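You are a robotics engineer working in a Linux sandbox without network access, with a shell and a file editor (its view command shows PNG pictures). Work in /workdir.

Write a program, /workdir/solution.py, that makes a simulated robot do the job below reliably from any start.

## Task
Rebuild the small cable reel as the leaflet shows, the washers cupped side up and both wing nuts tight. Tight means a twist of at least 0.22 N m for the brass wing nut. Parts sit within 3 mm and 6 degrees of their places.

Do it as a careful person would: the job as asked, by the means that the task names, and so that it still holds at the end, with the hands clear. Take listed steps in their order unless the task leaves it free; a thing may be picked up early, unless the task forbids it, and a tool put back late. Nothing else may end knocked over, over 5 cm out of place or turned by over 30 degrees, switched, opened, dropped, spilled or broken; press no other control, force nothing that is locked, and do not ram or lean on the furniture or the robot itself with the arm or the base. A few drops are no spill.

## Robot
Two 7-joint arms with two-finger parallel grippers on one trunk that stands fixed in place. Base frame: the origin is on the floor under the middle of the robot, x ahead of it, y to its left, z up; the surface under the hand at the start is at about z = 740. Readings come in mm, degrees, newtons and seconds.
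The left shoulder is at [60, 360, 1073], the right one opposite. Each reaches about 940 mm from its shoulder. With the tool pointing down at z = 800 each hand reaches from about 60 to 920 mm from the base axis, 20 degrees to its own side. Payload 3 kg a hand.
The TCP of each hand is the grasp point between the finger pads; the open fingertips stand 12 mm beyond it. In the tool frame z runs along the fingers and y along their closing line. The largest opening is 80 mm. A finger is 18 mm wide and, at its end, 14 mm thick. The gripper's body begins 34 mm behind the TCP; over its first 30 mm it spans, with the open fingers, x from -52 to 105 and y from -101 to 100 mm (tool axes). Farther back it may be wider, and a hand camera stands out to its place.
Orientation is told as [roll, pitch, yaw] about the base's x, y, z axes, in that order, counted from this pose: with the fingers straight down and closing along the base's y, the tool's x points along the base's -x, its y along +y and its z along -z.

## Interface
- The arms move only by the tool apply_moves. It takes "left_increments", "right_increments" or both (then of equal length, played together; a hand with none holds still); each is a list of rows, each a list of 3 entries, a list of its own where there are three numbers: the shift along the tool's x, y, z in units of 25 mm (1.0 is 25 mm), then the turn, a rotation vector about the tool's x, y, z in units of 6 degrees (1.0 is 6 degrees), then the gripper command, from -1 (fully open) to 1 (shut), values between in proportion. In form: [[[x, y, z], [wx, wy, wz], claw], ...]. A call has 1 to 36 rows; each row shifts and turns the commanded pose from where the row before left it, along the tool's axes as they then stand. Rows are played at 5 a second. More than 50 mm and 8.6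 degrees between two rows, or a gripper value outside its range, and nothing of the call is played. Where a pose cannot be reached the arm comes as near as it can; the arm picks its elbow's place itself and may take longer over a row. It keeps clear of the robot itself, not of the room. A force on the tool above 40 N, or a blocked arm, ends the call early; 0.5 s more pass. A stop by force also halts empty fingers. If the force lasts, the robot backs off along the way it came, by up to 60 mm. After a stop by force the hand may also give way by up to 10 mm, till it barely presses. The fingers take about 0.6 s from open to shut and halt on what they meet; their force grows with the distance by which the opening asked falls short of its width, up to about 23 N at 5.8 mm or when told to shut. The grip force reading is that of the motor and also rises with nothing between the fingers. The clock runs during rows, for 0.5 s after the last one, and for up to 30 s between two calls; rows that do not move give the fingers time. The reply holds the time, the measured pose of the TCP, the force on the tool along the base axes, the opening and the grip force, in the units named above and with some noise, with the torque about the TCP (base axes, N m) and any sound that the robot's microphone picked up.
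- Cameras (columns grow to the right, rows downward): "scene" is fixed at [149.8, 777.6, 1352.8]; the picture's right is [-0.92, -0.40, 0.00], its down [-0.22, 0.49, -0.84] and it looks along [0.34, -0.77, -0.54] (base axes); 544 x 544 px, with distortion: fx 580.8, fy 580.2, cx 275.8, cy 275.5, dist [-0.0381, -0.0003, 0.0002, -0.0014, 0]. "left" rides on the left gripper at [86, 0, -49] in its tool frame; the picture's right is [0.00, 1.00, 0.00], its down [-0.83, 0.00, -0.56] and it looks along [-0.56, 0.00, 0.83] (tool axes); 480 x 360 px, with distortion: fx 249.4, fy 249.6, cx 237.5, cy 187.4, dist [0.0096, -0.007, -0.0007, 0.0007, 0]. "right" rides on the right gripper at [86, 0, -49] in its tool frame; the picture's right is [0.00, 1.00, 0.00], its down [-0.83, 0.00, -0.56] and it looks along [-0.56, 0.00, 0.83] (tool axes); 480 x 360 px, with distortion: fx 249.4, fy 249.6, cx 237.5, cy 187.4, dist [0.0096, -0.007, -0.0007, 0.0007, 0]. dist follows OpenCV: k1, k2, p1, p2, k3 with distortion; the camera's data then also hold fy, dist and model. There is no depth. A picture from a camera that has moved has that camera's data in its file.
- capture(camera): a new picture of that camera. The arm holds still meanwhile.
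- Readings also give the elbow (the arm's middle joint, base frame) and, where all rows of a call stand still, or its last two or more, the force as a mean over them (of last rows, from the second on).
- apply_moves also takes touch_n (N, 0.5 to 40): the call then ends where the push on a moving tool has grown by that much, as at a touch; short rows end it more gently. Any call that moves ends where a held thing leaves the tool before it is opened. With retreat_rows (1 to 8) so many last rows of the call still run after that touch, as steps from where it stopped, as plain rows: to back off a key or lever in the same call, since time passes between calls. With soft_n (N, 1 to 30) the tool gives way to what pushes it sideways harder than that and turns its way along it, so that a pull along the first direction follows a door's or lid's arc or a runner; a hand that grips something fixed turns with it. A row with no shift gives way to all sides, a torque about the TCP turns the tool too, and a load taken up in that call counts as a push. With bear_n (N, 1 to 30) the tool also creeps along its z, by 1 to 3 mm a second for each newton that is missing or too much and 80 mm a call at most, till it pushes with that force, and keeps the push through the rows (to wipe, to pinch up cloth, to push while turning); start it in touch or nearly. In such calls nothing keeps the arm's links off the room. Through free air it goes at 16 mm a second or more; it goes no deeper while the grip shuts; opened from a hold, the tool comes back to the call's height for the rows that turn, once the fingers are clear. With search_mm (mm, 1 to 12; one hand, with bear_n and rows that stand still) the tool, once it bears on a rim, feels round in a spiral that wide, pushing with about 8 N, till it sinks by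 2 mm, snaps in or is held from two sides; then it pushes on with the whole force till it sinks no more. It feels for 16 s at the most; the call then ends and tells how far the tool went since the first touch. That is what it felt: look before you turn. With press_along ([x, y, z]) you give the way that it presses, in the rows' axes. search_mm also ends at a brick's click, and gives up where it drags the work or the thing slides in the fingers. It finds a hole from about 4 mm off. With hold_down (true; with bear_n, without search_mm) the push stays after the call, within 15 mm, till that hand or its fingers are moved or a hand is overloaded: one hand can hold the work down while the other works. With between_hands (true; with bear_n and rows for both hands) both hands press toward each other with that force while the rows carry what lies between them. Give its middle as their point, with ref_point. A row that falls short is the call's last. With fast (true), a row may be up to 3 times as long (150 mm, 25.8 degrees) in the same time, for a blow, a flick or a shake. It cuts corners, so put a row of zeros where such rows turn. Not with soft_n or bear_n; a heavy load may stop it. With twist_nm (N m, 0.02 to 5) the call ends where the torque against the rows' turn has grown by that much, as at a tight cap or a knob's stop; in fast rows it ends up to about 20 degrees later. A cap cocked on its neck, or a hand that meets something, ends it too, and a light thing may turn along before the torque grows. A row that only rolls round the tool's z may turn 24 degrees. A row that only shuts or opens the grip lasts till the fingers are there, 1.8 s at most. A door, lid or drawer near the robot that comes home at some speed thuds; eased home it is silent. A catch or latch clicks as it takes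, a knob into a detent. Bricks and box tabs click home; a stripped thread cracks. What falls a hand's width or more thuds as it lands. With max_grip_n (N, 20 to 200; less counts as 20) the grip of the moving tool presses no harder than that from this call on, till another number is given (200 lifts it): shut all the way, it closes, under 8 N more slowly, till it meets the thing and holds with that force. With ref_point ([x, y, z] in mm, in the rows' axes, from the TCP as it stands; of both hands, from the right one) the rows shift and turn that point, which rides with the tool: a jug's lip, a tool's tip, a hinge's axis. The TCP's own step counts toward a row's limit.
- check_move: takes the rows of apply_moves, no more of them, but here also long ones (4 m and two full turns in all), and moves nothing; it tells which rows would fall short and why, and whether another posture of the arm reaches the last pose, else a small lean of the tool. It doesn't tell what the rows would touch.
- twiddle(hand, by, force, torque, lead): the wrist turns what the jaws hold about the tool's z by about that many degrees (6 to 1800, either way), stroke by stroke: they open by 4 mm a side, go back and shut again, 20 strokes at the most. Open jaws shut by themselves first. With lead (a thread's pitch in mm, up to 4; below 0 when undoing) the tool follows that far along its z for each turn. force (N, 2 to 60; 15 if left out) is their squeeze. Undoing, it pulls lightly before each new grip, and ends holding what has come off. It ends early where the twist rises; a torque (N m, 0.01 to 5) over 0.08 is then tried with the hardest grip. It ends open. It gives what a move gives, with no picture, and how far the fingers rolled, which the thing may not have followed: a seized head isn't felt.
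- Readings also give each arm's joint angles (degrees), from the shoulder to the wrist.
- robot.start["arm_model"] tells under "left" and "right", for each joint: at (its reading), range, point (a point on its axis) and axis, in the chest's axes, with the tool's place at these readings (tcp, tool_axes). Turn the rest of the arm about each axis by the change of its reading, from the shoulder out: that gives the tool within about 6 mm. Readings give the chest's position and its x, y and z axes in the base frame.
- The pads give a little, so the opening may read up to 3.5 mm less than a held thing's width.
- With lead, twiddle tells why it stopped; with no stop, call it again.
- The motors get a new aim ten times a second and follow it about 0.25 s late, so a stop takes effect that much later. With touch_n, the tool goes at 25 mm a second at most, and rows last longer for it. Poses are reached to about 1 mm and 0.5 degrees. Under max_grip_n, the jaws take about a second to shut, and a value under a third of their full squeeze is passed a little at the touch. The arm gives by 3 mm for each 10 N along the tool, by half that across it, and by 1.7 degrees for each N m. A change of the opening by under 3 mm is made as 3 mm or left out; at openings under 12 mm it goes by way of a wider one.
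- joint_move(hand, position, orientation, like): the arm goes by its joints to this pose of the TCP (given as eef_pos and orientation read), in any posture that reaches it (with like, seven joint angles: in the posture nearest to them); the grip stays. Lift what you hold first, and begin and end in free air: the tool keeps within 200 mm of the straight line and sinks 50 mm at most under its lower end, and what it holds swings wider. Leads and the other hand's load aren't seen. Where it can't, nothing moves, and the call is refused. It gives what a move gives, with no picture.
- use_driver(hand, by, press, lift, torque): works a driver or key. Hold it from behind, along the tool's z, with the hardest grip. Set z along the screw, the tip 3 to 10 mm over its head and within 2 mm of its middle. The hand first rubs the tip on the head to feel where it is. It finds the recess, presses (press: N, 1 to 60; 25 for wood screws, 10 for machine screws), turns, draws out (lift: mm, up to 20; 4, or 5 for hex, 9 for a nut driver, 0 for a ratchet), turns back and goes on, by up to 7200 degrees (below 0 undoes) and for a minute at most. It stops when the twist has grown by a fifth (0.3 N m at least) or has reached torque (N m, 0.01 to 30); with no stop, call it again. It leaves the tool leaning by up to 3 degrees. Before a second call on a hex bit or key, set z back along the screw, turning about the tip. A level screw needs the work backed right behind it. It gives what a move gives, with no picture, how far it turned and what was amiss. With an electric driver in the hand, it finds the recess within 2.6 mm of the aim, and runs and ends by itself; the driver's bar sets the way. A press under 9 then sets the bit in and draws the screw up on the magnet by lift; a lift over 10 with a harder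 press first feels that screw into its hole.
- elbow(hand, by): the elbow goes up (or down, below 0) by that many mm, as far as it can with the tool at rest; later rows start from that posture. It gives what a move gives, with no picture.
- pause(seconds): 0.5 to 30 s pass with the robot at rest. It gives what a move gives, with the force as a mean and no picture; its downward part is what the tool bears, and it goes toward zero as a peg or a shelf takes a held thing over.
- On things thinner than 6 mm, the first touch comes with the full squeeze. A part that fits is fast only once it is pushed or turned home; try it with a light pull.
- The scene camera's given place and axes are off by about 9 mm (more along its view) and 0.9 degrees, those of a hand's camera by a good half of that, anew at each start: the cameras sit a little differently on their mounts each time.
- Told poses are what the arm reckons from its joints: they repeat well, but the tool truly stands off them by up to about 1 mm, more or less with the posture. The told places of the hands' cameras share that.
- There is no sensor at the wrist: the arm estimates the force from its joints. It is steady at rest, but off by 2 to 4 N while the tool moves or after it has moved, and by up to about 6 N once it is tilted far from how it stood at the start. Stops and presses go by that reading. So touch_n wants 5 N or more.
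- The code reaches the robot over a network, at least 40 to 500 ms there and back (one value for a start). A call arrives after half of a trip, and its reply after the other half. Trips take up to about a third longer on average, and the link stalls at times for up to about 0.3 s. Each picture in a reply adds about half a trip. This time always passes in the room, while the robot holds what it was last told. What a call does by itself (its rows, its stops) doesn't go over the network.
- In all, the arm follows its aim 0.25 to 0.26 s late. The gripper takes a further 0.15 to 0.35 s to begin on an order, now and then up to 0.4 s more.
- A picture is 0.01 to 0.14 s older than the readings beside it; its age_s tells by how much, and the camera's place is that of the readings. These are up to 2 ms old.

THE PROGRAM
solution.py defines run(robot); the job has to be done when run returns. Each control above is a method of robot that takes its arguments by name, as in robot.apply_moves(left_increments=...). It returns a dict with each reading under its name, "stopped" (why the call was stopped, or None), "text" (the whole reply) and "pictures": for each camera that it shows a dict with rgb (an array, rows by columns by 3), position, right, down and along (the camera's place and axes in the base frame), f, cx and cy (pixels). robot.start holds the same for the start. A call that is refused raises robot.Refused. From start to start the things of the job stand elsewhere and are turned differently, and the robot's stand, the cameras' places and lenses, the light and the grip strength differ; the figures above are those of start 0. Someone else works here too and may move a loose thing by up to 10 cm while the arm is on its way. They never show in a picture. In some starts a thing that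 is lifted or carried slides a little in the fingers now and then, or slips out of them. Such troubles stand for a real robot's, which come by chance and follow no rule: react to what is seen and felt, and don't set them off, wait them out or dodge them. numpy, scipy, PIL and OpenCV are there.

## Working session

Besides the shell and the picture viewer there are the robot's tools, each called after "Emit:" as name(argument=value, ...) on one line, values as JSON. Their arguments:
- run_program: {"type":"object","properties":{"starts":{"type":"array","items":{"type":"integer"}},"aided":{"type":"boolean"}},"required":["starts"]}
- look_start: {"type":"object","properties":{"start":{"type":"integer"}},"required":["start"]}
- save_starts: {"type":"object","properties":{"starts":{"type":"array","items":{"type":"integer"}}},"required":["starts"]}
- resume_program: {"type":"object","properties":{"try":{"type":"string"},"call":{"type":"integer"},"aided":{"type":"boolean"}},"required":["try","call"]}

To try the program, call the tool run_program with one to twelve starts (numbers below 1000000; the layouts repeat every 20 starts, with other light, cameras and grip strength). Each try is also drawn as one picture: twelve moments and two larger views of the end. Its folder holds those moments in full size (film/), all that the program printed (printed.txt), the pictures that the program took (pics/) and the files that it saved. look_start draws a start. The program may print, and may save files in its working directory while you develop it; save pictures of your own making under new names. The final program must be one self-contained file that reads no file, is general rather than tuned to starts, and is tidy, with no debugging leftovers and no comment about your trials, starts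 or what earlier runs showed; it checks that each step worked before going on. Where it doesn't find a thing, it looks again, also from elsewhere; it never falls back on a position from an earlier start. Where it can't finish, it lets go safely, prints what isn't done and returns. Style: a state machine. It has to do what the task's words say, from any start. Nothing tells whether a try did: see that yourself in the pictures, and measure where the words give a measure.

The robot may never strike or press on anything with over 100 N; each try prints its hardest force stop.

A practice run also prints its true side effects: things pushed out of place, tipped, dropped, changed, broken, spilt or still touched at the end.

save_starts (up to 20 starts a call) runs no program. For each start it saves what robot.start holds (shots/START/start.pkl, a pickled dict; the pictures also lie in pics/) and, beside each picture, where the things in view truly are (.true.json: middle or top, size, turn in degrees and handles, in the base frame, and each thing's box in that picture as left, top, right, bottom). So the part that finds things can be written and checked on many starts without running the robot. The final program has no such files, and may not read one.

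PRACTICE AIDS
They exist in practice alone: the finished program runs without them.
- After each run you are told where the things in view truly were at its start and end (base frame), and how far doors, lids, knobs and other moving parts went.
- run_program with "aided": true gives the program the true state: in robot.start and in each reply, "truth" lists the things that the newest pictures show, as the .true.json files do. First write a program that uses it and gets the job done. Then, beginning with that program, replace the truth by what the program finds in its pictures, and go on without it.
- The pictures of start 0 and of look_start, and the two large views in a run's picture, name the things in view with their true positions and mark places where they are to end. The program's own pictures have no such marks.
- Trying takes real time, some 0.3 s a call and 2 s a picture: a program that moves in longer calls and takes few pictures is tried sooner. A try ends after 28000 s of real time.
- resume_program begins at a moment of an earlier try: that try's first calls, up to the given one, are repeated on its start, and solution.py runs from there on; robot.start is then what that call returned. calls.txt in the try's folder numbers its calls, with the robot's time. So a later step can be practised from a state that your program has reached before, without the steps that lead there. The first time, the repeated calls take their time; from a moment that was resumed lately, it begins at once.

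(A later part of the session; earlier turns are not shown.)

```bash
cd /workdir && wc -l src/*.py dev/* 2>/dev/null | tail -30 && cat src/a_motion.py
```

```text
    27 dev/e1.py
    36 dev/e2.py
    26 dev/e3.py
    20 dev/e4.py
    25 dev/g1.py
    66 dev/hooks.py
     1 dev/k.py
     3 dev/lg.sh
    11 dev/main.py
    14 dev/mont.py
    38 dev/n1.py
    34 dev/off.py
    23 dev/p1.py
    28 dev/r1.py
    15 dev/r2.py
    13 dev/s1.py
    12 dev/s2.py
    13 dev/s3.py
    21 dev/t1.py
     7 dev/t2.py
    13 dev/t3.py
     7 dev/t4.py
    12 dev/t5.py
     3 dev/tl.sh
     8 dev/tv.py
    77 dev/vis.py
    17 dev/vm.py
     8 dev/w1.py
    17 dev/x.py
  2093 total
"""Rebuilds the small cable reel: six staves, top flange, two washers, two wing nuts."""
import itertools
import math

import cv2
import numpy as np
from scipy.ndimage import map_coordinates
from scipy.optimize import least_squares
from scipy.spatial.transform import Rotation

UP = np.array([0.0, 0.0, 1.0])
TOOL_DOWN = np.diag([-1.0, 1.0, -1.0])
CAMERA_PLACE = np.array([86.0, 0.0, -49.0])
CAMERA_AXIS = np.array([-0.562, 0.0, 0.827])
CAMERA_SLANT = 34.2
SHOULDER = {"left": np.array([60.0, 360.0, 1073.0]), "right": np.array([60.0, -360.0, 1073.0])}
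FINGERTIP = 12.0
WRIST_BEHIND, WRIST_ASIDE, EASY_STRETCH = 207.0, 88.0, 690.0


class Trouble(Exception):
    """A step did not work out."""


def vec(*values):
    return np.array(values, float)


def norm(v):
    return float(np.linalg.norm(v))


def wrap(angle, period=360.0):
    return (angle + period / 2) % period - period / 2


def heading(v):
    return math.degrees(math.atan2(v[1], v[0]))


def toward(angle):
    return vec(math.cos(math.radians(angle)), math.sin(math.radians(angle)), 0.0)


def turn(roll=0.0, pitch=0.0, yaw=0.0):
    return Rotation.from_euler("xyz", [roll, pitch, yaw], degrees=True).as_matrix()


def spin(rotvec):
    return Rotation.from_rotvec(rotvec, degrees=True).as_matrix()


def rotvec_of(matrix):
    return Rotation.from_matrix(matrix).as_rotvec(degrees=True)


def tool_axes(angles):
    return turn(*angles) @ TOOL_DOWN


def angles_of(axes, near_yaw):
    angles = Rotation.from_matrix(axes @ TOOL_DOWN).as_euler("xyz", degrees=True)
    angles[2] = near_yaw + wrap(angles[2] - near_yaw)
    return angles


def at_height(p, z):
    return vec(p[0], p[1], z)


def off_segment(p, a, b):
    """How far p is from the line between a and b."""
    part = np.clip((p - a) @ (b - a) / ((b - a) @ (b - a)), 0.0, 1.0)
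    return norm(p - a - part * (b - a))


class Link:
    """The robot and its newest readings."""

    def __init__(self, robot):
        self.robot = robot
        self.reading = dict(robot.start)
        self.stopped = None
        self.text = ""

    def call(self, name, **arguments):
        reply = getattr(self.robot, name)(**arguments)
        self.reading.update(reply)
        self.stopped, self.text = reply["stopped"], reply["text"]
        return reply


class Hand:
    """One arm. Keeps the commanded pose; its yaw counts on past a full turn, as the wrist does."""

    def __init__(self, link, side):
        self.link, self.side = link, side
        self.camera_fix = np.zeros(6)
        self.angles = np.zeros(3)
        self.claw = -1.0
        self.angles[2] = self.wrist_yaw()
        self.sync()
        self.mount = self.tool.inverse() @ camera_pose(link.reading["pictures"][side])

    def read(self, name):
        return np.array(self.link.reading[f"{self.side}_{name}"], float)

    @property
    def gap(self):
        return float(self.read("finger_gap"))

    @property
    def true_pos(self):
        return self.read("eef_pos")

    @property
    def true_axes(self):
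        return tool_axes(self.read("orientation"))

    @property
    def tool(self):
        return Pose(self.true_pos, self.true_axes)

    @property
    def aim(self):
        return Pose(self.pos, self.axes)

    @property
    def axes(self):
        return tool_axes(self.angles)

    def bearing(self, p):
        return heading(np.asarray(p) - SHOULDER[self.side])

    def wrist_yaw(self):
        sign = 1 if self.side == "left" else -1
        return self.bearing(self.true_pos) + sign * self.read("joint angles")[6]

    def easy_yaw(self, p):
        """The yaw at which the wrist is in the middle of its range, with the tool at p."""
        return self.bearing(p) + (-45.0 if self.side == "left" else 45.0)

    def pick_yaw(self, p, yaw, period=180.0):
        middle = self.easy_yaw(p)
        return middle + wrap(yaw - middle, period)

    def stretch(self, pose):
        """How far the wrist is from the shoulder with the tool in this pose."""
        along = pose.axes[:, 2]
        arm = pose.pos - WRIST_BEHIND * along - SHOULDER[self.side]
        aside = arm - (arm @ along) * along
        return norm(arm - WRIST_ASIDE * aside / max(norm(aside), 1e-6))

    def angles_for(self, pose):
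        return angles_of(pose.axes, self.easy_yaw(pose.pos))

    def strain(self, *poses):
        """How awkward the worst of these tool poses is; above 100 it is hardly in reach."""
        costs = []
        for pose in poses:
            twist = abs(self.angles_for(pose)[2] - self.easy_yaw(pose.pos))
            costs.append(2.5 * max(0.0, self.stretch(pose) - 665.0) + 0.02 * twist + 10.0 * max(0.0, twist - 143.0))
        return max(costs)

    def sync(self):
        self.pos = self.true_pos
        self.angles = angles_of(self.true_axes, self.angles[2])

    def row_to(self, pos, angles):
        """The row that leads to this pose, which becomes the commanded one."""
        axes = self.axes
        row = [list(axes.T @ (pos - self.pos) / 25.0), list(rotvec_of(axes.T @ tool_axes(angles)) / 6.0), self.claw]
        self.pos, self.angles = np.array(pos, float), np.array(angles, float)
        return row

    def rows_to(self, pos=None, angles=None, step=40.0, count=None):
        p0, a0 = self.pos, self.angles
        shift = np.zeros(3) if pos is None else np.asarray(pos, float) - p0
        swing = np.zeros(3) if angles is None else np.asarray(angles, float) - a0
        if count is None:
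            count = max(1, math.ceil(norm(shift) / step), math.ceil(norm(swing) / 8.0))
        return [self.row_to(p0 + shift * k / count, a0 + swing * k / count) for k in range(1, count + 1)]

    def still(self, count=1):
        return [[[0.0, 0.0, 0.0], [0.0, 0.0, 0.0], self.claw] for _ in range(count)]

    def play(self, rows, **options):
        """Plays the rows; True if all of them ran and were reached."""
        for first in range(0, len(rows), 36):
            self.link.call("apply_moves", **{f"{self.side}_increments": rows[first:first + 36]}, **options)
            if self.link.stopped or "out of reach" in self.link.text:
                self.angles[2] = self.wrist_yaw()
                self.sync()
                return False
        return True

    def rows_through(self, poses, step=40.0):
        return [row for pose in poses for row in self.rows_to(pose.pos, self.angles_for(pose), step)]

    def go(self, *poses, step=40.0):
        """Goes through free air by way of these poses."""
        if not self.play(self.rows_through(poses, step) + self.still(2)):
            raise Trouble(f"the {self.side} hand did not get through: {self.link.stopped or 'out of reach'}")

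    def led(self, pose):
        """The pose to ask for so as to get to this one, if the arm goes on lagging as it does now."""
        return Pose(pose.pos + self.pos - self.true_pos, self.axes @ self.true_axes.T @ pose.axes)

    def steer(self, pose, step=10.0):
        self.go(self.led(pose), step=step)

    def feel(self, pose, step=4.0, force=8.0):
        """Goes slowly to the pose; False if it meets something on the way."""
        return self.play(self.rows_through([self.led(pose)], step), touch_n=force)

    def travel(self, pose, height):
        """Goes up to the height, across, and down to the pose."""
        way = [self.aim.at(height)] if self.pos[2] < height - 5 else []
        way += [self.drawn_in(pose.at(height))] if pose.pos[2] < height - 5 else []
        self.go(*way, pose)

    def drawn_in(self, pose):
        """The pose, shifted toward the shoulder if it is too far away."""
        while self.stretch(pose) > EASY_STRETCH:
            pose = pose.shifted(-5.0 * toward(self.bearing(pose.pos)))
        return pose

    def set_gap(self, gap):
        self.claw = float(np.clip(1.0 - gap / 40.0, -1.0, 1.0))

    def open_to(self, gap):
        self.set_gap(gap)
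        self.play(self.still())

    def look(self):
        picture = self.link.call("capture", camera=self.side)["pictures"][self.side]
        return View(picture, self)

    def look_at(self, target, distance, yaw, slant, height=None):
        """Takes a picture of the target from that far, slanting that much from straight down."""
        axes = tool_axes((0.0, CAMERA_SLANT - slant, yaw))
        pose = self.drawn_in(Pose(target - axes @ (distance * CAMERA_AXIS + CAMERA_PLACE), axes))
        self.travel(pose, pose.pos[2] if height is None else height)
        return self.look()


class Pair:
    """Both open hands at opposite sides of a flange's rim; they move as if the flange were between them."""

    def __init__(self, hands, grips, flange, spread):
        self.hands, self.grips = hands, grips
        self.link = hands[0].link
        self.aim, self.spread = flange, spread

    def tools(self, flange, spread):
        return [flange @ grip.shifted(spread * toward(heading(grip.pos))) for grip in self.grips]

    def middle(self, places):
        """Where the flange is with the tools at these places."""
        tools = [tool.pos for tool in self.tools(self.aim, self.spread)]
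        swing = wrap(heading(places[0] - places[1]) - heading(tools[0] - tools[1]))
        return self.aim.shifted(np.mean(places, 0) - np.mean(tools, 0)).turned(swing)

    @property
    def flange(self):
        return self.middle([hand.true_pos for hand in self.hands])

    @property
    def squeeze(self):
        """By how much each hand is kept from coming nearer to the other."""
        left, right = self.hands
        return (norm(left.true_pos - right.true_pos) - norm(left.pos - right.pos)) / 2

    def led(self, flange):
        """The pose to ask for so as to get the flange there, if the arms go on lagging as they do now."""
        return flange.shifted(self.aim.pos - self.flange.pos).turned(wrap(self.aim.yaw - self.flange.yaw))

    def carry(self, *flanges, spread=None, step=15.0, **options):
        """True if the hands got there."""
        rows = {hand: [] for hand in self.hands}
        for flange in flanges:
            shift, swing = flange.pos - self.aim.pos, wrap(flange.yaw - self.aim.yaw)
            widen = 0.0 if spread is None else spread - self.spread
            count = max(1, math.ceil(max(norm(shift), abs(widen), 3.0 * abs(swing)) / step))
            for part in np.arange(1, count + 1) / count:
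                between = Pose(self.aim.pos + part * shift, yaw=self.aim.yaw + part * swing)
                for hand, tool in zip(self.hands, self.tools(between, self.spread + part * widen)):
                    rows[hand].append(hand.row_to(tool.pos, angles_of(tool.axes, hand.angles[2])))
            self.aim, self.spread = flange, self.spread + widen
        for hand in self.hands:
            rows[hand] += hand.still(2)
        for first in range(0, len(rows[self.hands[0]]), 36):
            self.link.call("apply_moves", **{f"{hand.side}_increments": rows[hand][first:first + 36] for hand in self.hands}, **options)
            if self.link.stopped or "out of reach" in self.link.text:
                for hand in self.hands:
                    hand.sync()
                self.aim = self.flange
                return False
        return True
```

```bash
cd /workdir && cat src/b_vision.py
```

```text
# ---------------------------------------------------------------- seeing

class Pose:
    """Place and axes of a thing."""

    def __init__(self, pos, axes=None, yaw=0.0):
        self.pos = np.array(pos, float)
        self.axes = turn(yaw=yaw) if axes is None else np.array(axes, float)

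    @property
    def yaw(self):
        return heading(self.axes[:, 0])

    @property
    def tilt(self):
        return math.degrees(math.acos(min(1.0, max(-1.0, self.axes[2, 2]))))

    def out(self, points):
        return np.asarray(points, float) @ self.axes.T + self.pos

    def into(self, points):
        return (np.asarray(points, float) - self.pos) @ self.axes

    def __matmul__(self, other):
        return Pose(self.out(other.pos), self.axes @ other.axes)

    def inverse(self):
        return Pose(-self.pos @ self.axes, self.axes.T)

    def shifted(self, shift):
        return Pose(self.pos + shift, self.axes)

    def raised(self, rise):
        return self.shifted(rise * UP)

    def at(self, height):
        return Pose(at_height(self.pos, height), self.axes)

    def turned(self, yaw):
        """Turned about its own z."""
        return Pose(self.pos, self.axes @ turn(yaw=yaw))

    def nudged(self, step):
        """Shifted and turned along its own axes."""
        return Pose(self.out(step[:3]), self.axes @ spin(step[3:6]))


def camera_pose(picture):
    u, _, vt = np.linalg.svd(np.array([picture["right"], picture["down"], picture["along"]], float).T)
    return Pose(picture["position"], u @ vt)


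def block(pose, low, high):
    """A box that hides what is behind it."""
    return pose, np.array(low, float), np.array(high, float)


class View:
    """A picture of a hand's camera, and how the room maps into it."""

    def __init__(self, picture, hand):
        self.hand = hand
        self.rgb = cv2.GaussianBlur(np.asarray(picture["rgb"], np.float32), (0, 0), 0.6)
        self.log = np.log(self.rgb + 6.0)
        self.tool = Pose(hand.true_pos, camera_pose(picture).axes @ hand.mount.axes.T)
        self.told = self.tool @ hand.mount
        self.focal = vec(picture["f"], picture.get("fy", picture["f"]))
        self.centre = vec(picture["cx"], picture["cy"])
        self.dist = np.array(picture.get("dist", np.zeros(5)), float)
        self.fingers = []
        for sign in (1, -1):
            for x, near, far, z0, z1 in ((10.5, -1.5, 15.5, -13.5, 13.5), (12.5, 0.0, 29.0, -60.0, -9.0)):
                y0, y1 = sorted((sign * (hand.gap / 2 + near), sign * (hand.gap / 2 + far)))
                self.fingers.append(block(self.tool, (-x, y0, z0), (x, y1, z1)))

    @property
    def camera(self):
        return self.told.nudged(self.hand.camera_fix)

    def project(self, points, camera=None):
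        q = (camera or self.camera).into(points)
        depth = np.maximum(q[..., 2], 1e-3)
        x, y = np.clip(q[..., 0] / depth, -2, 2), np.clip(q[..., 1] / depth, -2, 2)
        k1, k2, p1, p2, k3 = self.dist
        r = np.minimum(x * x + y * y, 2.0)
        radial = 1 + r * (k1 + r * (k2 + r * k3))
        return np.stack([x * radial + 2 * p1 * x * y + p2 * (r + 2 * x * x),
                         y * radial + p1 * (r + 2 * y * y) + 2 * p2 * x * y], -1) * self.focal + self.centre

    def ray(self, pixel):
        lens = np.array([[self.focal[0], 0, self.centre[0]], [0, self.focal[1], self.centre[1]], [0, 0, 1]])
        flat = cv2.undistortPoints(np.asarray(pixel, float).reshape(1, 1, 2), lens, self.dist).ravel()
        return self.camera.axes @ np.r_[flat, 1.0] / math.hypot(norm(flat), 1.0)

    def on_level(self, pixel, z):
        eye, ray = self.camera.pos, self.ray(pixel)
        return eye + ray * (z - eye[2]) / min(ray[2], -1e-3)

    def sees(self, points, blocks=()):
        """Which of the points are in the picture and behind neither a finger nor one of the blocks."""
        camera = self.camera
        pixels = self.project(points, camera)
        rows, columns = self.rgb.shape[:2]
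        seen = np.all((pixels > 4) & (pixels < (columns - 5, rows - 5)), -1) & (camera.into(points)[..., 2] > 10)
        for pose, low, high in (*self.fingers, *blocks):
            eye = pose.into(camera.pos)
            ray = pose.into(points) - eye
            ray = np.where(np.abs(ray) < 1e-6, 1e-6, ray)
            a, b = (low - eye) / ray, (high - eye) / ray
            enter, leave = np.minimum(a, b).max(-1), np.maximum(a, b).min(-1)
            seen &= ~((enter < leave) & (enter < 1.0) & (leave > 0.0))
        return seen

    def sample(self, image, points):
        return pick_pixels(image, self.project(points))

    def plan(self, image, middle, half, cell):
        """The image as seen from straight above at the height of middle: values, where they hold, and their places."""
        ticks = np.arange(-half, half + cell / 2, cell)
        x, y = np.meshgrid(middle[0] + ticks, middle[1] + ticks, indexing="ij")
        points = np.stack([x, y, np.full_like(x, middle[2])], -1)
        return self.sample(image, points), self.sees(points), points

    @property
    def blue(self):
        return self.log[..., 2]

    @property
    def brassiness(self):
        return self.log[..., 1] - self.log[..., 2]

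    @property
    def greyness(self):
        return self.log[..., 2] - self.log[..., 0]

    @property
    def yellowness(self):
        return self.log[..., 1] - 0.55 * self.log[..., 0] - 0.45 * self.log[..., 2]


def crossing(sightings):
    """The point nearest to the rays of these (view, pixel) pairs."""
    across = [np.eye(3) - np.outer(view.ray(pixel), view.ray(pixel)) for view, pixel in sightings]
    return np.linalg.solve(sum(across), sum(a @ view.camera.pos for a, (view, _) in zip(across, sightings)))


def pick_pixels(image, pixels):
    return map_coordinates(image, [pixels[..., 1], pixels[..., 0]], order=1, mode="nearest")


def segment(a, b, bright, spacing=3.0, margin=1.5):
    """Rows of an outline: point, direction of the edge, direction of its brighter side."""
    a, b = np.array(a, float), np.array(b, float)
    length = norm(b - a)
    along = (b - a) / length
    steps = np.linspace(margin, length - margin, max(2, round(length / spacing)))
    return np.c_[a + steps[:, None] * along, np.tile(np.r_[along, bright], (len(steps), 1))]


def circle(middle, radius, count, bright_outside):
    angles = np.arange(count) * 2 * np.pi / count
    out = np.stack([np.cos(angles), np.sin(angles), 0 * angles], 1)
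    return np.c_[np.asarray(middle, float) + radius * out, np.cross(UP, out), out if bright_outside else -out]


def rectangle(pose, half_x, half_y, bright_outside, spacing=3.0):
    sign = 1 if bright_outside else -1
    sides = [segment((k * half_x, -half_y, 0), (k * half_x, half_y, 0), (k * sign, 0, 0), spacing, 2.5) for k in (-1, 1)]
    sides += [segment((-half_x, k * half_y, 0), (half_x, k * half_y, 0), (0, k * sign, 0), spacing, 2.5) for k in (-1, 1)]
    return placed(np.vstack(sides), pose)


def placed(outline, pose):
    return np.c_[pose.out(outline[:, :3]), outline[:, 3:6] @ pose.axes.T, outline[:, 6:] @ pose.axes.T]


def find_edges(view, image, outline, reach, either_way=False):
    """Looks across each piece of the outline for its edge; gives pixels, normals and which were found."""
    points = outline[:, :3]
    pixels = view.project(points)
    along = view.project(points + outline[:, 3:6]) - pixels
    along /= np.maximum(np.linalg.norm(along, axis=1, keepdims=True), 1e-9)
    normal = np.stack([-along[:, 1], along[:, 0]], 1)
    normal *= np.sign((normal * (view.project(points + outline[:, 6:]) - pixels)).sum(1))[:, None]
    offsets = np.arange(-reach - 1.25, reach + 1.26, 0.25)
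    line = pixels[:, None] + offsets[None, :, None] * normal[:, None]
    profile = sum(pick_pixels(image, line + k * along[:, None]) for k in (-1, 0, 1)) / 3
    slope, offsets = (profile[:, 8:] - profile[:, :-8]) / 2.0, offsets[4:-4]
    if either_way:
        slope = np.abs(slope)
    peak = (slope[:, 1:-1] >= slope[:, :-2]) & (slope[:, 1:-1] >= slope[:, 2:])
    best = 1 + (peak * slope[:, 1:-1] * np.exp(-0.5 * (offsets[1:-1] / reach) ** 2)).argmax(1)
    index = np.arange(len(points))
    before, top, after = slope[index, best - 1], slope[index, best], slope[index, best + 1]
    fine = np.clip(0.5 * (before - after) / np.minimum(before - 2 * top + after, -1e-9), -1, 1)
    found = peak[index, best - 1] & (top > 0.025 * np.median(profile, 1).clip(20.0))
    return pixels + (offsets[best] + 0.25 * fine)[:, None] * normal, normal, found


class Model:
    """The edges of a thing that a camera at a given place can see, and the colour plane that shows them."""
    either_way = False

    def plane(self, view):
        return view.rgb[..., 1]

    def outline(self, eye):
        raise NotImplementedError


def fit(model, views, pose, freedom, reaches=(6, 3, 2, 1.5), blocks=(), camera_freedom=None):
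    """Moves the pose till the model's edges lie on those in the views; gives it with the share of edges that match.

    freedom tells how far the pose may be off along and about its own axes (0: not at all).
    With camera_freedom the place of the camera on its hand is corrected too.
    """
    hand = views[0].hand
    spread = np.r_[freedom, np.zeros(6) if camera_freedom is None else camera_freedom].astype(float)
    free = spread > 0
    state = np.r_[np.zeros(6), hand.camera_fix]
    share = 0.0
    for reach in reaches:
        now, sightings, expected = pose.nudged(state), [], 0
        for view in views:
            outline = model.outline(now.into(view.camera.pos))
            outline = outline[view.sees(now.out(outline[:, :3]), blocks)]
            pixels, normals, found = find_edges(view, model.plane(view), placed(outline, now), reach, model.either_way)
            sightings.append((view, outline[found, :3], pixels[found], normals[found]))
            expected += len(outline)
        if sum(len(s[1]) for s in sightings) < 12:
            return pose, 0.0

        def misses(values):
            trial = state.copy()
            trial[free] = values
            there = pose.nudged(trial)
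            return np.concatenate([((view.project(there.out(points), view.told.nudged(trial[6:])) - pixels) * normals).sum(1)
                                   for view, points, pixels, normals in sightings])

        soft = max(0.3, reach / 4)
        for _ in range(4):
            values = state[free]
            miss = misses(values)
            slopes = np.stack([(misses(values + 0.01 * unit) - miss) / 0.01 for unit in np.eye(len(values))], 1)
            weight = 1 / (1 + (miss / soft) ** 2) / (2.5 * soft) ** 2
            state[free] -= np.linalg.solve(slopes.T @ (slopes * weight[:, None]) + np.diag(spread[free] ** -2.0),
                                           slopes.T @ (weight * miss) + values / spread[free] ** 2)
        hand.camera_fix = state[6:].copy()
        share = float((np.abs(misses(state[free])) < 0.8).sum() / expected)
    return pose.nudged(state), share


def match(values, valid, inner, outer):
    """For each cell of a plan, the mean under the inner mask less the mean under the outer one."""
    weight = valid.astype(np.float32)
    means = []
    for mask in (inner, outer):
        kernel = mask.astype(np.float32) / mask.sum()
        cover = cv2.filter2D(weight, -1, kernel, borderType=cv2.BORDER_CONSTANT)
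        total = cv2.filter2D(values.astype(np.float32) * weight, -1, kernel, borderType=cv2.BORDER_CONSTANT)
        means.append(np.where(cover > 0.5, total / np.maximum(cover, 1e-3), np.nan))
    return np.nan_to_num(means[0] - means[1], nan=-1.0)


def peaks(score, count, radius):
    score, found = score.copy(), []
    for _ in range(count):
        i, j = np.unravel_index(score.argmax(), score.shape)
        if score[i, j] <= 0:
            break
        found.append((i, j))
        score[max(0, i - radius):i + radius + 1, max(0, j - radius):j + radius + 1] = -1
    return found


def cell_grid(half, cell):
    ticks = np.arange(-round(half / cell), round(half / cell) + 1) * cell
    return np.meshgrid(ticks, ticks, indexing="ij")
```

```bash
cd /workdir && cat src/c_parts.py
```

```text
# ---------------------------------------------------------------- the parts (mm)

TABLE = 740.0
BOARD_HEIGHT = 9.0
FLANGE_RADIUS, FLANGE_THICKNESS = 100.0, 12.0
SLOT_CIRCLE, BOLT_OFFSET = 58.0, 34.0
BASE_HEIGHT = 17.0
STAND_HEIGHT = 44.0
BOLT_LENGTH = 109.0
STAVE_BODY, STAVE_WIDTH, STAVE_THICKNESS = 80.0, 46.0, 12.0
TENON_LENGTH, TENON_WIDTH = 11.0, 28.0
WASHER_RADIUS, WASHER_HEIGHT = 18.0, 5.0
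RACK_HEIGHT = 12.0
RACK_PLACES = [(x, y) for x in (-60.0, 60.0) for y in (-68.0, 0.0, 68.0)]

LYING_FLAT = (15, 15, 0, 0, 0, 10)


def slot_pose(flange, number):
    """Slot 0 lies behind a bolt; x points outward."""
    return flange @ Pose(SLOT_CIRCLE * toward(60.0 * number), yaw=60.0 * number)


def bolt_pose(flange, number):
    return flange @ Pose(BOLT_OFFSET * toward(180.0 * number))


def bolt_blocks(base):
    return [block(bolt_pose(base, k), (-5, -5, 0), (5, 5, BOLT_LENGTH + 1)) for k in (0, 1)]


def stave_blocks(stave):
    return [block(stave, (-7.5, -24.5, -1), (7.5, 24.5, STAVE_BODY + 1)),
            block(stave, (-7.5, -15.5, -TENON_LENGTH - 1), (7.5, 15.5, STAVE_BODY + TENON_LENGTH + 1))]


class Flange(Model):
    """Origin in the middle of the upper face, x along the bolts."""

    def __init__(self, slots=range(6), holes=False):
        edges = [circle((0, 0, 0), 10.7, 14, True)]
        edges += [rectangle(slot_pose(Pose((0, 0, 0)), k), 6.35, 14.3, True) for k in slots]
        edges += [circle((k * BOLT_OFFSET, 0, 0), 4.4, 8, True) for k in (-1, 1) if holes]
        self.openings = np.vstack(edges)
        self.rim = circle((0, 0, 0), FLANGE_RADIUS - 0.3, 100, False)

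    def plane(self, view):
        return view.rgb[..., 2]

    def outline(self, eye):
        rim = self.rim.copy()
        wall_seen = (rim[:, :2] @ eye[:2] / FLANGE_RADIUS - FLANGE_RADIUS) / max(eye[2], 1.0)
        rim[wall_seen > 0, 2] = -FLANGE_THICKNESS
        return np.vstack([self.openings, rim[(wall_seen <= 0) | (wall_seen > 0.25)]])


def slot_contrast(view, pose):
    """How much darker the six slots are than the wood between them."""
    ring = np.array([turn(yaw=30.0 * k) @ (SLOT_CIRCLE, y, 0) for k in range(12) for y in (-8, 0, 8)])
    light = view.sample(view.blue, pose.out(ring)).reshape(6, 2, 3).mean(2)
    return float(np.mean(light[:, 1] - light[:, 0]))


def find_flange(view, middle, half=420.0, blocks=()):
    """A flange whose face lies at the height of middle; its yaw is known up to 60 degrees."""
    cell = 4.0
    values, valid, points = view.plan(view.greyness, middle, half, cell)
    radius = np.hypot(*cell_grid(125.0, cell))
    score = match(values, valid, (radius > 70) & (radius < 95), (radius > 107) & (radius < 125))
    best, best_share = None, 0.55
    for i, j in peaks(score, 4, 15):
        guesses = [Pose(points[i, j] + (x, y, 0), yaw=yaw) for x in (-6, 0, 6) for y in (-6, 0, 6) for yaw in range(0, 60, 6)]
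        guess = max(guesses, key=lambda pose: slot_contrast(view, pose))
        pose, share = fit(Flange(), [view], guess, (15, 15, 3, 0, 0, 10), (7, 4, 2, 1.5), blocks)
        if share > best_share and abs(pose.pos[2] - middle[2]) < 18:
            best, best_share = pose, share
    return best


def along_bolts(views, flange):
    """The flange's pose, turned by whole slots so that x runs through its two bolts."""
    def contrast(pose):
        total = []
        for view in views:
            for k in (0, 1):
                shank = bolt_pose(pose, k).out(np.outer(np.linspace(3, BOLT_LENGTH - 5, 30), UP))
                side = np.cross(UP, shank[0] - view.camera.pos)
                side *= 7.0 / max(norm(side), 1e-6)
                left, middle, right = (np.stack([view.sample(view.log[..., c], shank + s * side) for c in range(3)], 1) for s in (-1, 0, 1))
                total.append(np.median(np.minimum(np.abs(middle - left).max(1), np.abs(middle - right).max(1))))
        return np.mean(total)
    return max((flange @ Pose((0, 0, 0), yaw=yaw) for yaw in (0, 60, -60)), key=contrast)


def along_holes(views, flange):
    """The flange's pose, turned by whole slots so that x runs through its two bolt holes."""
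    def light(pose):
        return sum(view.sample(view.blue, np.array([bolt_pose(pose, k).pos for k in (0, 1)])).sum() for view in views)
    return min((flange @ Pose((0, 0, 0), yaw=yaw) for yaw in (0, 60, -60)), key=light)


class Board(Model):
    """Origin in the middle of the upper face, x along the long side."""

    def outline(self, eye):
        edges = rectangle(Pose((0, 0, 0)), 150.0, 110.0, False, 8.0)
        return edges


def find_boards(view, middle, half=420.0):
    """Rough poses of what looks like a board, the best first."""
    cell = 5.0
    values, valid, points = view.plan(view.yellowness, middle, half, cell)
    values = np.clip((values - np.median(values[valid])) / 0.05, 0.0, 1.0).astype(np.float32) * valid
    values = cv2.morphologyEx(cv2.medianBlur(values, 3), cv2.MORPH_CLOSE, np.ones((11, 11)))
    x, y = cell_grid(215.0, cell)
    yaws = np.arange(-90.0, 90.0, 4.0)
    scores = []
    for yaw in yaws:
        c, s, _ = toward(yaw)
        outside = np.maximum(np.abs(c * x + s * y) - 150.0, np.abs(c * y - s * x) - 110.0)
        scores.append(match(values, valid, outside < -2, (outside > 2) & (outside < 24)))
    scores = np.array(scores)
    return [Pose(points[i, j], yaw=yaws[scores[:, i, j].argmax()]) for i, j in peaks(scores.max(0), 3, 25)]


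def rack_poses(board):
    return [board @ Pose((x, y, RACK_HEIGHT)) for x, y in RACK_PLACES]


class Stave(Model):
    """Origin between the lower shoulders, x through the thickness, y along the width."""

    def __init__(self, sunk):
        self.sunk = sunk

    def outline(self, eye):
        half, wide, narrow = STAVE_THICKNESS / 2, STAVE_WIDTH / 2 - 0.15, TENON_WIDTH / 2 - 0.15
        near = half if eye[0] > 0 else -half
        low, high = 2.0 - TENON_LENGTH, STAVE_BODY + TENON_LENGTH - 2.0
        edges = []
        for side in (-1, 1):
            out = (0, side, 0)
            for y, z0, z1 in ((wide, 0, STAVE_BODY), (narrow, STAVE_BODY + 4, high), (narrow, low, 0)):
                if z0 < 0 and self.sunk:
                    continue
                x = -near if side * eye[1] > y else near
                edges.append(segment((x, side * y, z0), (x, side * y, z1), out, 2.5))
            edges.append(segment((near, side * narrow, 0), (near, side * wide, 0), -UP, 2.0))
            edges.append(segment((-near, side * (narrow + 2), STAVE_BODY), (-near, side * wide, STAVE_BODY), UP, 2.5))
        if not self.sunk:
            edges.append(segment((near, -narrow, low), (near, narrow, low), -UP, 2.0, 2.5))
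        return np.vstack(edges)


class Drum(Model):
    """The bolted flange with all its staves, seen from the side."""
    either_way = True

    def plane(self, view):
        return view.rgb[..., 2]

    def outline(self, eye):
        staves = [slot_pose(Pose((0, 0, 0)), k) for k in range(6)]
        edges = [circle((0, 0, 0), FLANGE_RADIUS - 0.3, 140, False)]
        edges = [Flange(()).outline(eye)[14:]]
        for stave in staves:
            if stave.into(eye)[0] > 20:
                edges.append(placed(segment((6, -23, 0), (6, 23, 0), -UP, 2.0), stave))
                edges += [placed(segment((6, y, 0), (6, y, 25), (0, y / 23, 0), 2.0), stave) for y in (-22.85, 22.85) if np.sign(y) * stave.into(eye)[1] < 23]
        edges = np.vstack(edges)
        return edges[edges[:, :2] @ eye[:2] > -20.0 * norm(eye[:2])]


def find_stave_board(view, middle, full, half=300.0):
    """The board on which staves stand in the places with these numbers."""
    for guess in find_boards(view, middle, half):
        for board in (guess, guess.turned(180)):
            blocks = [b for k in full for b in stave_blocks(rack_poses(board)[k])]
            board, share = fit(Board(), [view], board, LYING_FLAT, (8, 4, 2, 1.5), blocks)
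            staves = [fit(Stave(True), [view], rack_poses(board)[k], (2, 2, 0, 0, 0, 2), (2, 1.5))[1] for k in full]
            if share > 0.5 and np.median(staves) > 0.45:
                return board
    return None


class Washer(Model):
    """Origin in the middle of the rim, z out of the hollow."""

    def __init__(self):
        self.rim = circle((0, 0, 0), WASHER_RADIUS, 48, False)

    def plane(self, view):
        return view.rgb[..., 2] - view.rgb[..., 0] + 80.0

    def outline(self, eye):
        return self.rim


def find_washers(view, middle, half, blocks=()):
    """Poses of the washers that lie level at about the height of middle."""
    cell = 2.0
    values, valid, points = view.plan(view.greyness, middle, half, cell)
    radius = np.hypot(*cell_grid(28.0, cell))
    score = match(values, valid, (radius > 7) & (radius < 15), (radius > 21) & (radius < 28))
    washers = []
    for i, j in peaks(score - 0.12, 6, 12):
        washer, share = fit(Washer(), [view], Pose(points[i, j]), (5, 5, 3, 0, 0, 0), (4, 2, 1.5), blocks)
        if share > 0.7 and abs(washer.pos[2] - middle[2]) < 15:
            washers.append(washer)
    return washers


# A wing nut's origin is the middle of its foot; x runs along the wings and z along the bore.
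WING_OUTLINE = [(7.0, 3.5), (9.3, 3.4), (14.4, 6.1), (19.3, 13.0), (18.8, 18.7), (16.0, 20.6), (11.1, 19.7), (6.5, 12.3)]
NUT_PARTS = [np.vstack([circle((0, 0, 0), 8.1, 16, True), circle((0, 0, 11.2), 7.0, 16, True)])[:, :3]]
NUT_PARTS += [np.array([(side * x, y, z) for x, z in WING_OUTLINE for y in (-1.65, 1.65)]) for side in (-1, 1)]
NUT_MIDDLE = vec(0, 0, 10.0)
NUT_SPAN, WING_TIP_HEIGHT = 38.6, 16.0


def brass_patches(view, least=25):
    """For each patch of brass colour: its middle pixel and its mask."""
    mask = (view.brassiness > 0.6) & (view.rgb[..., 0] > 1.05 * view.rgb[..., 1]) & (view.rgb[..., 1] > 25)
    mask = cv2.morphologyEx(mask.astype(np.uint8), cv2.MORPH_CLOSE, np.ones((5, 5)))
    count, labels, stats, middles = cv2.connectedComponentsWithStats(mask)
    return [(middles[k], labels == k) for k in range(1, count) if stats[k, cv2.CC_STAT_AREA] >= least]


class Silhouette:
    """The patch of brass that a view shows nearest to a point, to be compared with a wing nut in some pose."""

    def __init__(self, view, point, within):
        self.view = view
        scale = view.focal[0] / norm(point - view.camera.pos)
        expected = view.project(point)
        patches = [patch for patch in brass_patches(view, 60 * scale ** 2) if norm(patch[0] - expected) < within * scale]
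        if not patches:
            raise Trouble("the wing nut is not where it was")
        self.middle, mask = min(patches, key=lambda patch: norm(patch[0] - expected))
        self.size = 2 * round(30 * scale)
        self.corner = np.round(self.middle).astype(int) - self.size // 2
        near = cv2.dilate(mask.astype(np.uint8), np.ones((5, 5)))
        self.brass = self.window(np.clip((view.brassiness - 0.45) / 0.3, 0, 1) * near)
        self.valid = self.window(np.ones(mask.shape))

    def window(self, image):
        shift = np.float32([[1, 0, -self.corner[0]], [0, 1, -self.corner[1]]])
        return cv2.warpAffine(image.astype(np.float32), shift, (self.size, self.size))

    def difference(self, nut):
        fine = 3
        drawing = np.zeros((fine * self.size, fine * self.size), np.uint8)
        for part in NUT_PARTS:
            pixels = (self.view.project(nut.out(part)) - self.corner + 0.5) * fine - 0.5
            cv2.fillConvexPoly(drawing, cv2.convexHull(np.round(16 * pixels).astype(np.int32)), 255, cv2.LINE_AA, 4)
        drawing = cv2.resize(drawing, (self.size, self.size), interpolation=cv2.INTER_AREA).astype(np.float32) / 255
        return ((cv2.GaussianBlur(drawing, (0, 0), 1.0) - self.brass) * self.valid).ravel()


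def nut_misfit(silhouettes, nut):
    return sum((s.difference(nut) ** 2).sum() for s in silhouettes) / sum(s.brass.sum() for s in silhouettes)


def fit_nut(silhouettes, nut, freedom, rounds=10):
    """Moves the nut about its middle till it covers the silhouettes; gives its pose and the share of them that is missed."""
    spread = np.array(freedom, float)
    middle, step = nut @ Pose(NUT_MIDDLE), np.zeros(6)

    def posed(values):
        return middle.nudged(values) @ Pose(-NUT_MIDDLE)

    def misses(values):
        return np.concatenate([s.difference(posed(values)) for s in silhouettes])

    probes = np.diag([0.3, 0.3, 0.3, 1.5, 1.5, 1.5])
    for _ in range(rounds):
        slopes = np.stack([(misses(step + probe) - misses(step - probe)) / (2 * probe.sum()) for probe in probes], 1)
        step -= np.linalg.solve(slopes.T @ slopes + np.diag(2.0 / spread ** 2), slopes.T @ misses(step) + 2.0 * step / spread ** 2)
    return posed(step), nut_misfit(silhouettes, posed(step))


def find_nut(views, point):
    """The pose of the wing nut near the point, standing or lying, from views of it from two sides."""
    silhouettes = [Silhouette(view, point, 25.0) for view in views]
    middle = crossing([(s.view, s.middle) for s in silhouettes])
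    postures = [turn(yaw=yaw) for yaw in range(0, 180, 15)]
    postures += [turn(90, 0, yaw) @ turn(yaw=roll) for yaw in range(0, 360, 15) for roll in (-25, 0, 25)]
    guesses = sorted((Pose(middle, axes) @ Pose(-NUT_MIDDLE) for axes in postures), key=lambda nut: nut_misfit(silhouettes, nut))
    nut, misfit = min((fit_nut(silhouettes, guess, (9, 9, 9, 30, 30, 30)) for guess in guesses[:3]), key=lambda result: result[1])
    dbg("  nut found", nut.out(NUT_MIDDLE), nut.tilt, nut.yaw, nut.axes[2, 0], misfit)
    if misfit > 0.2:
        raise Trouble("the brass thing does not look like a wing nut")
    return nut
```

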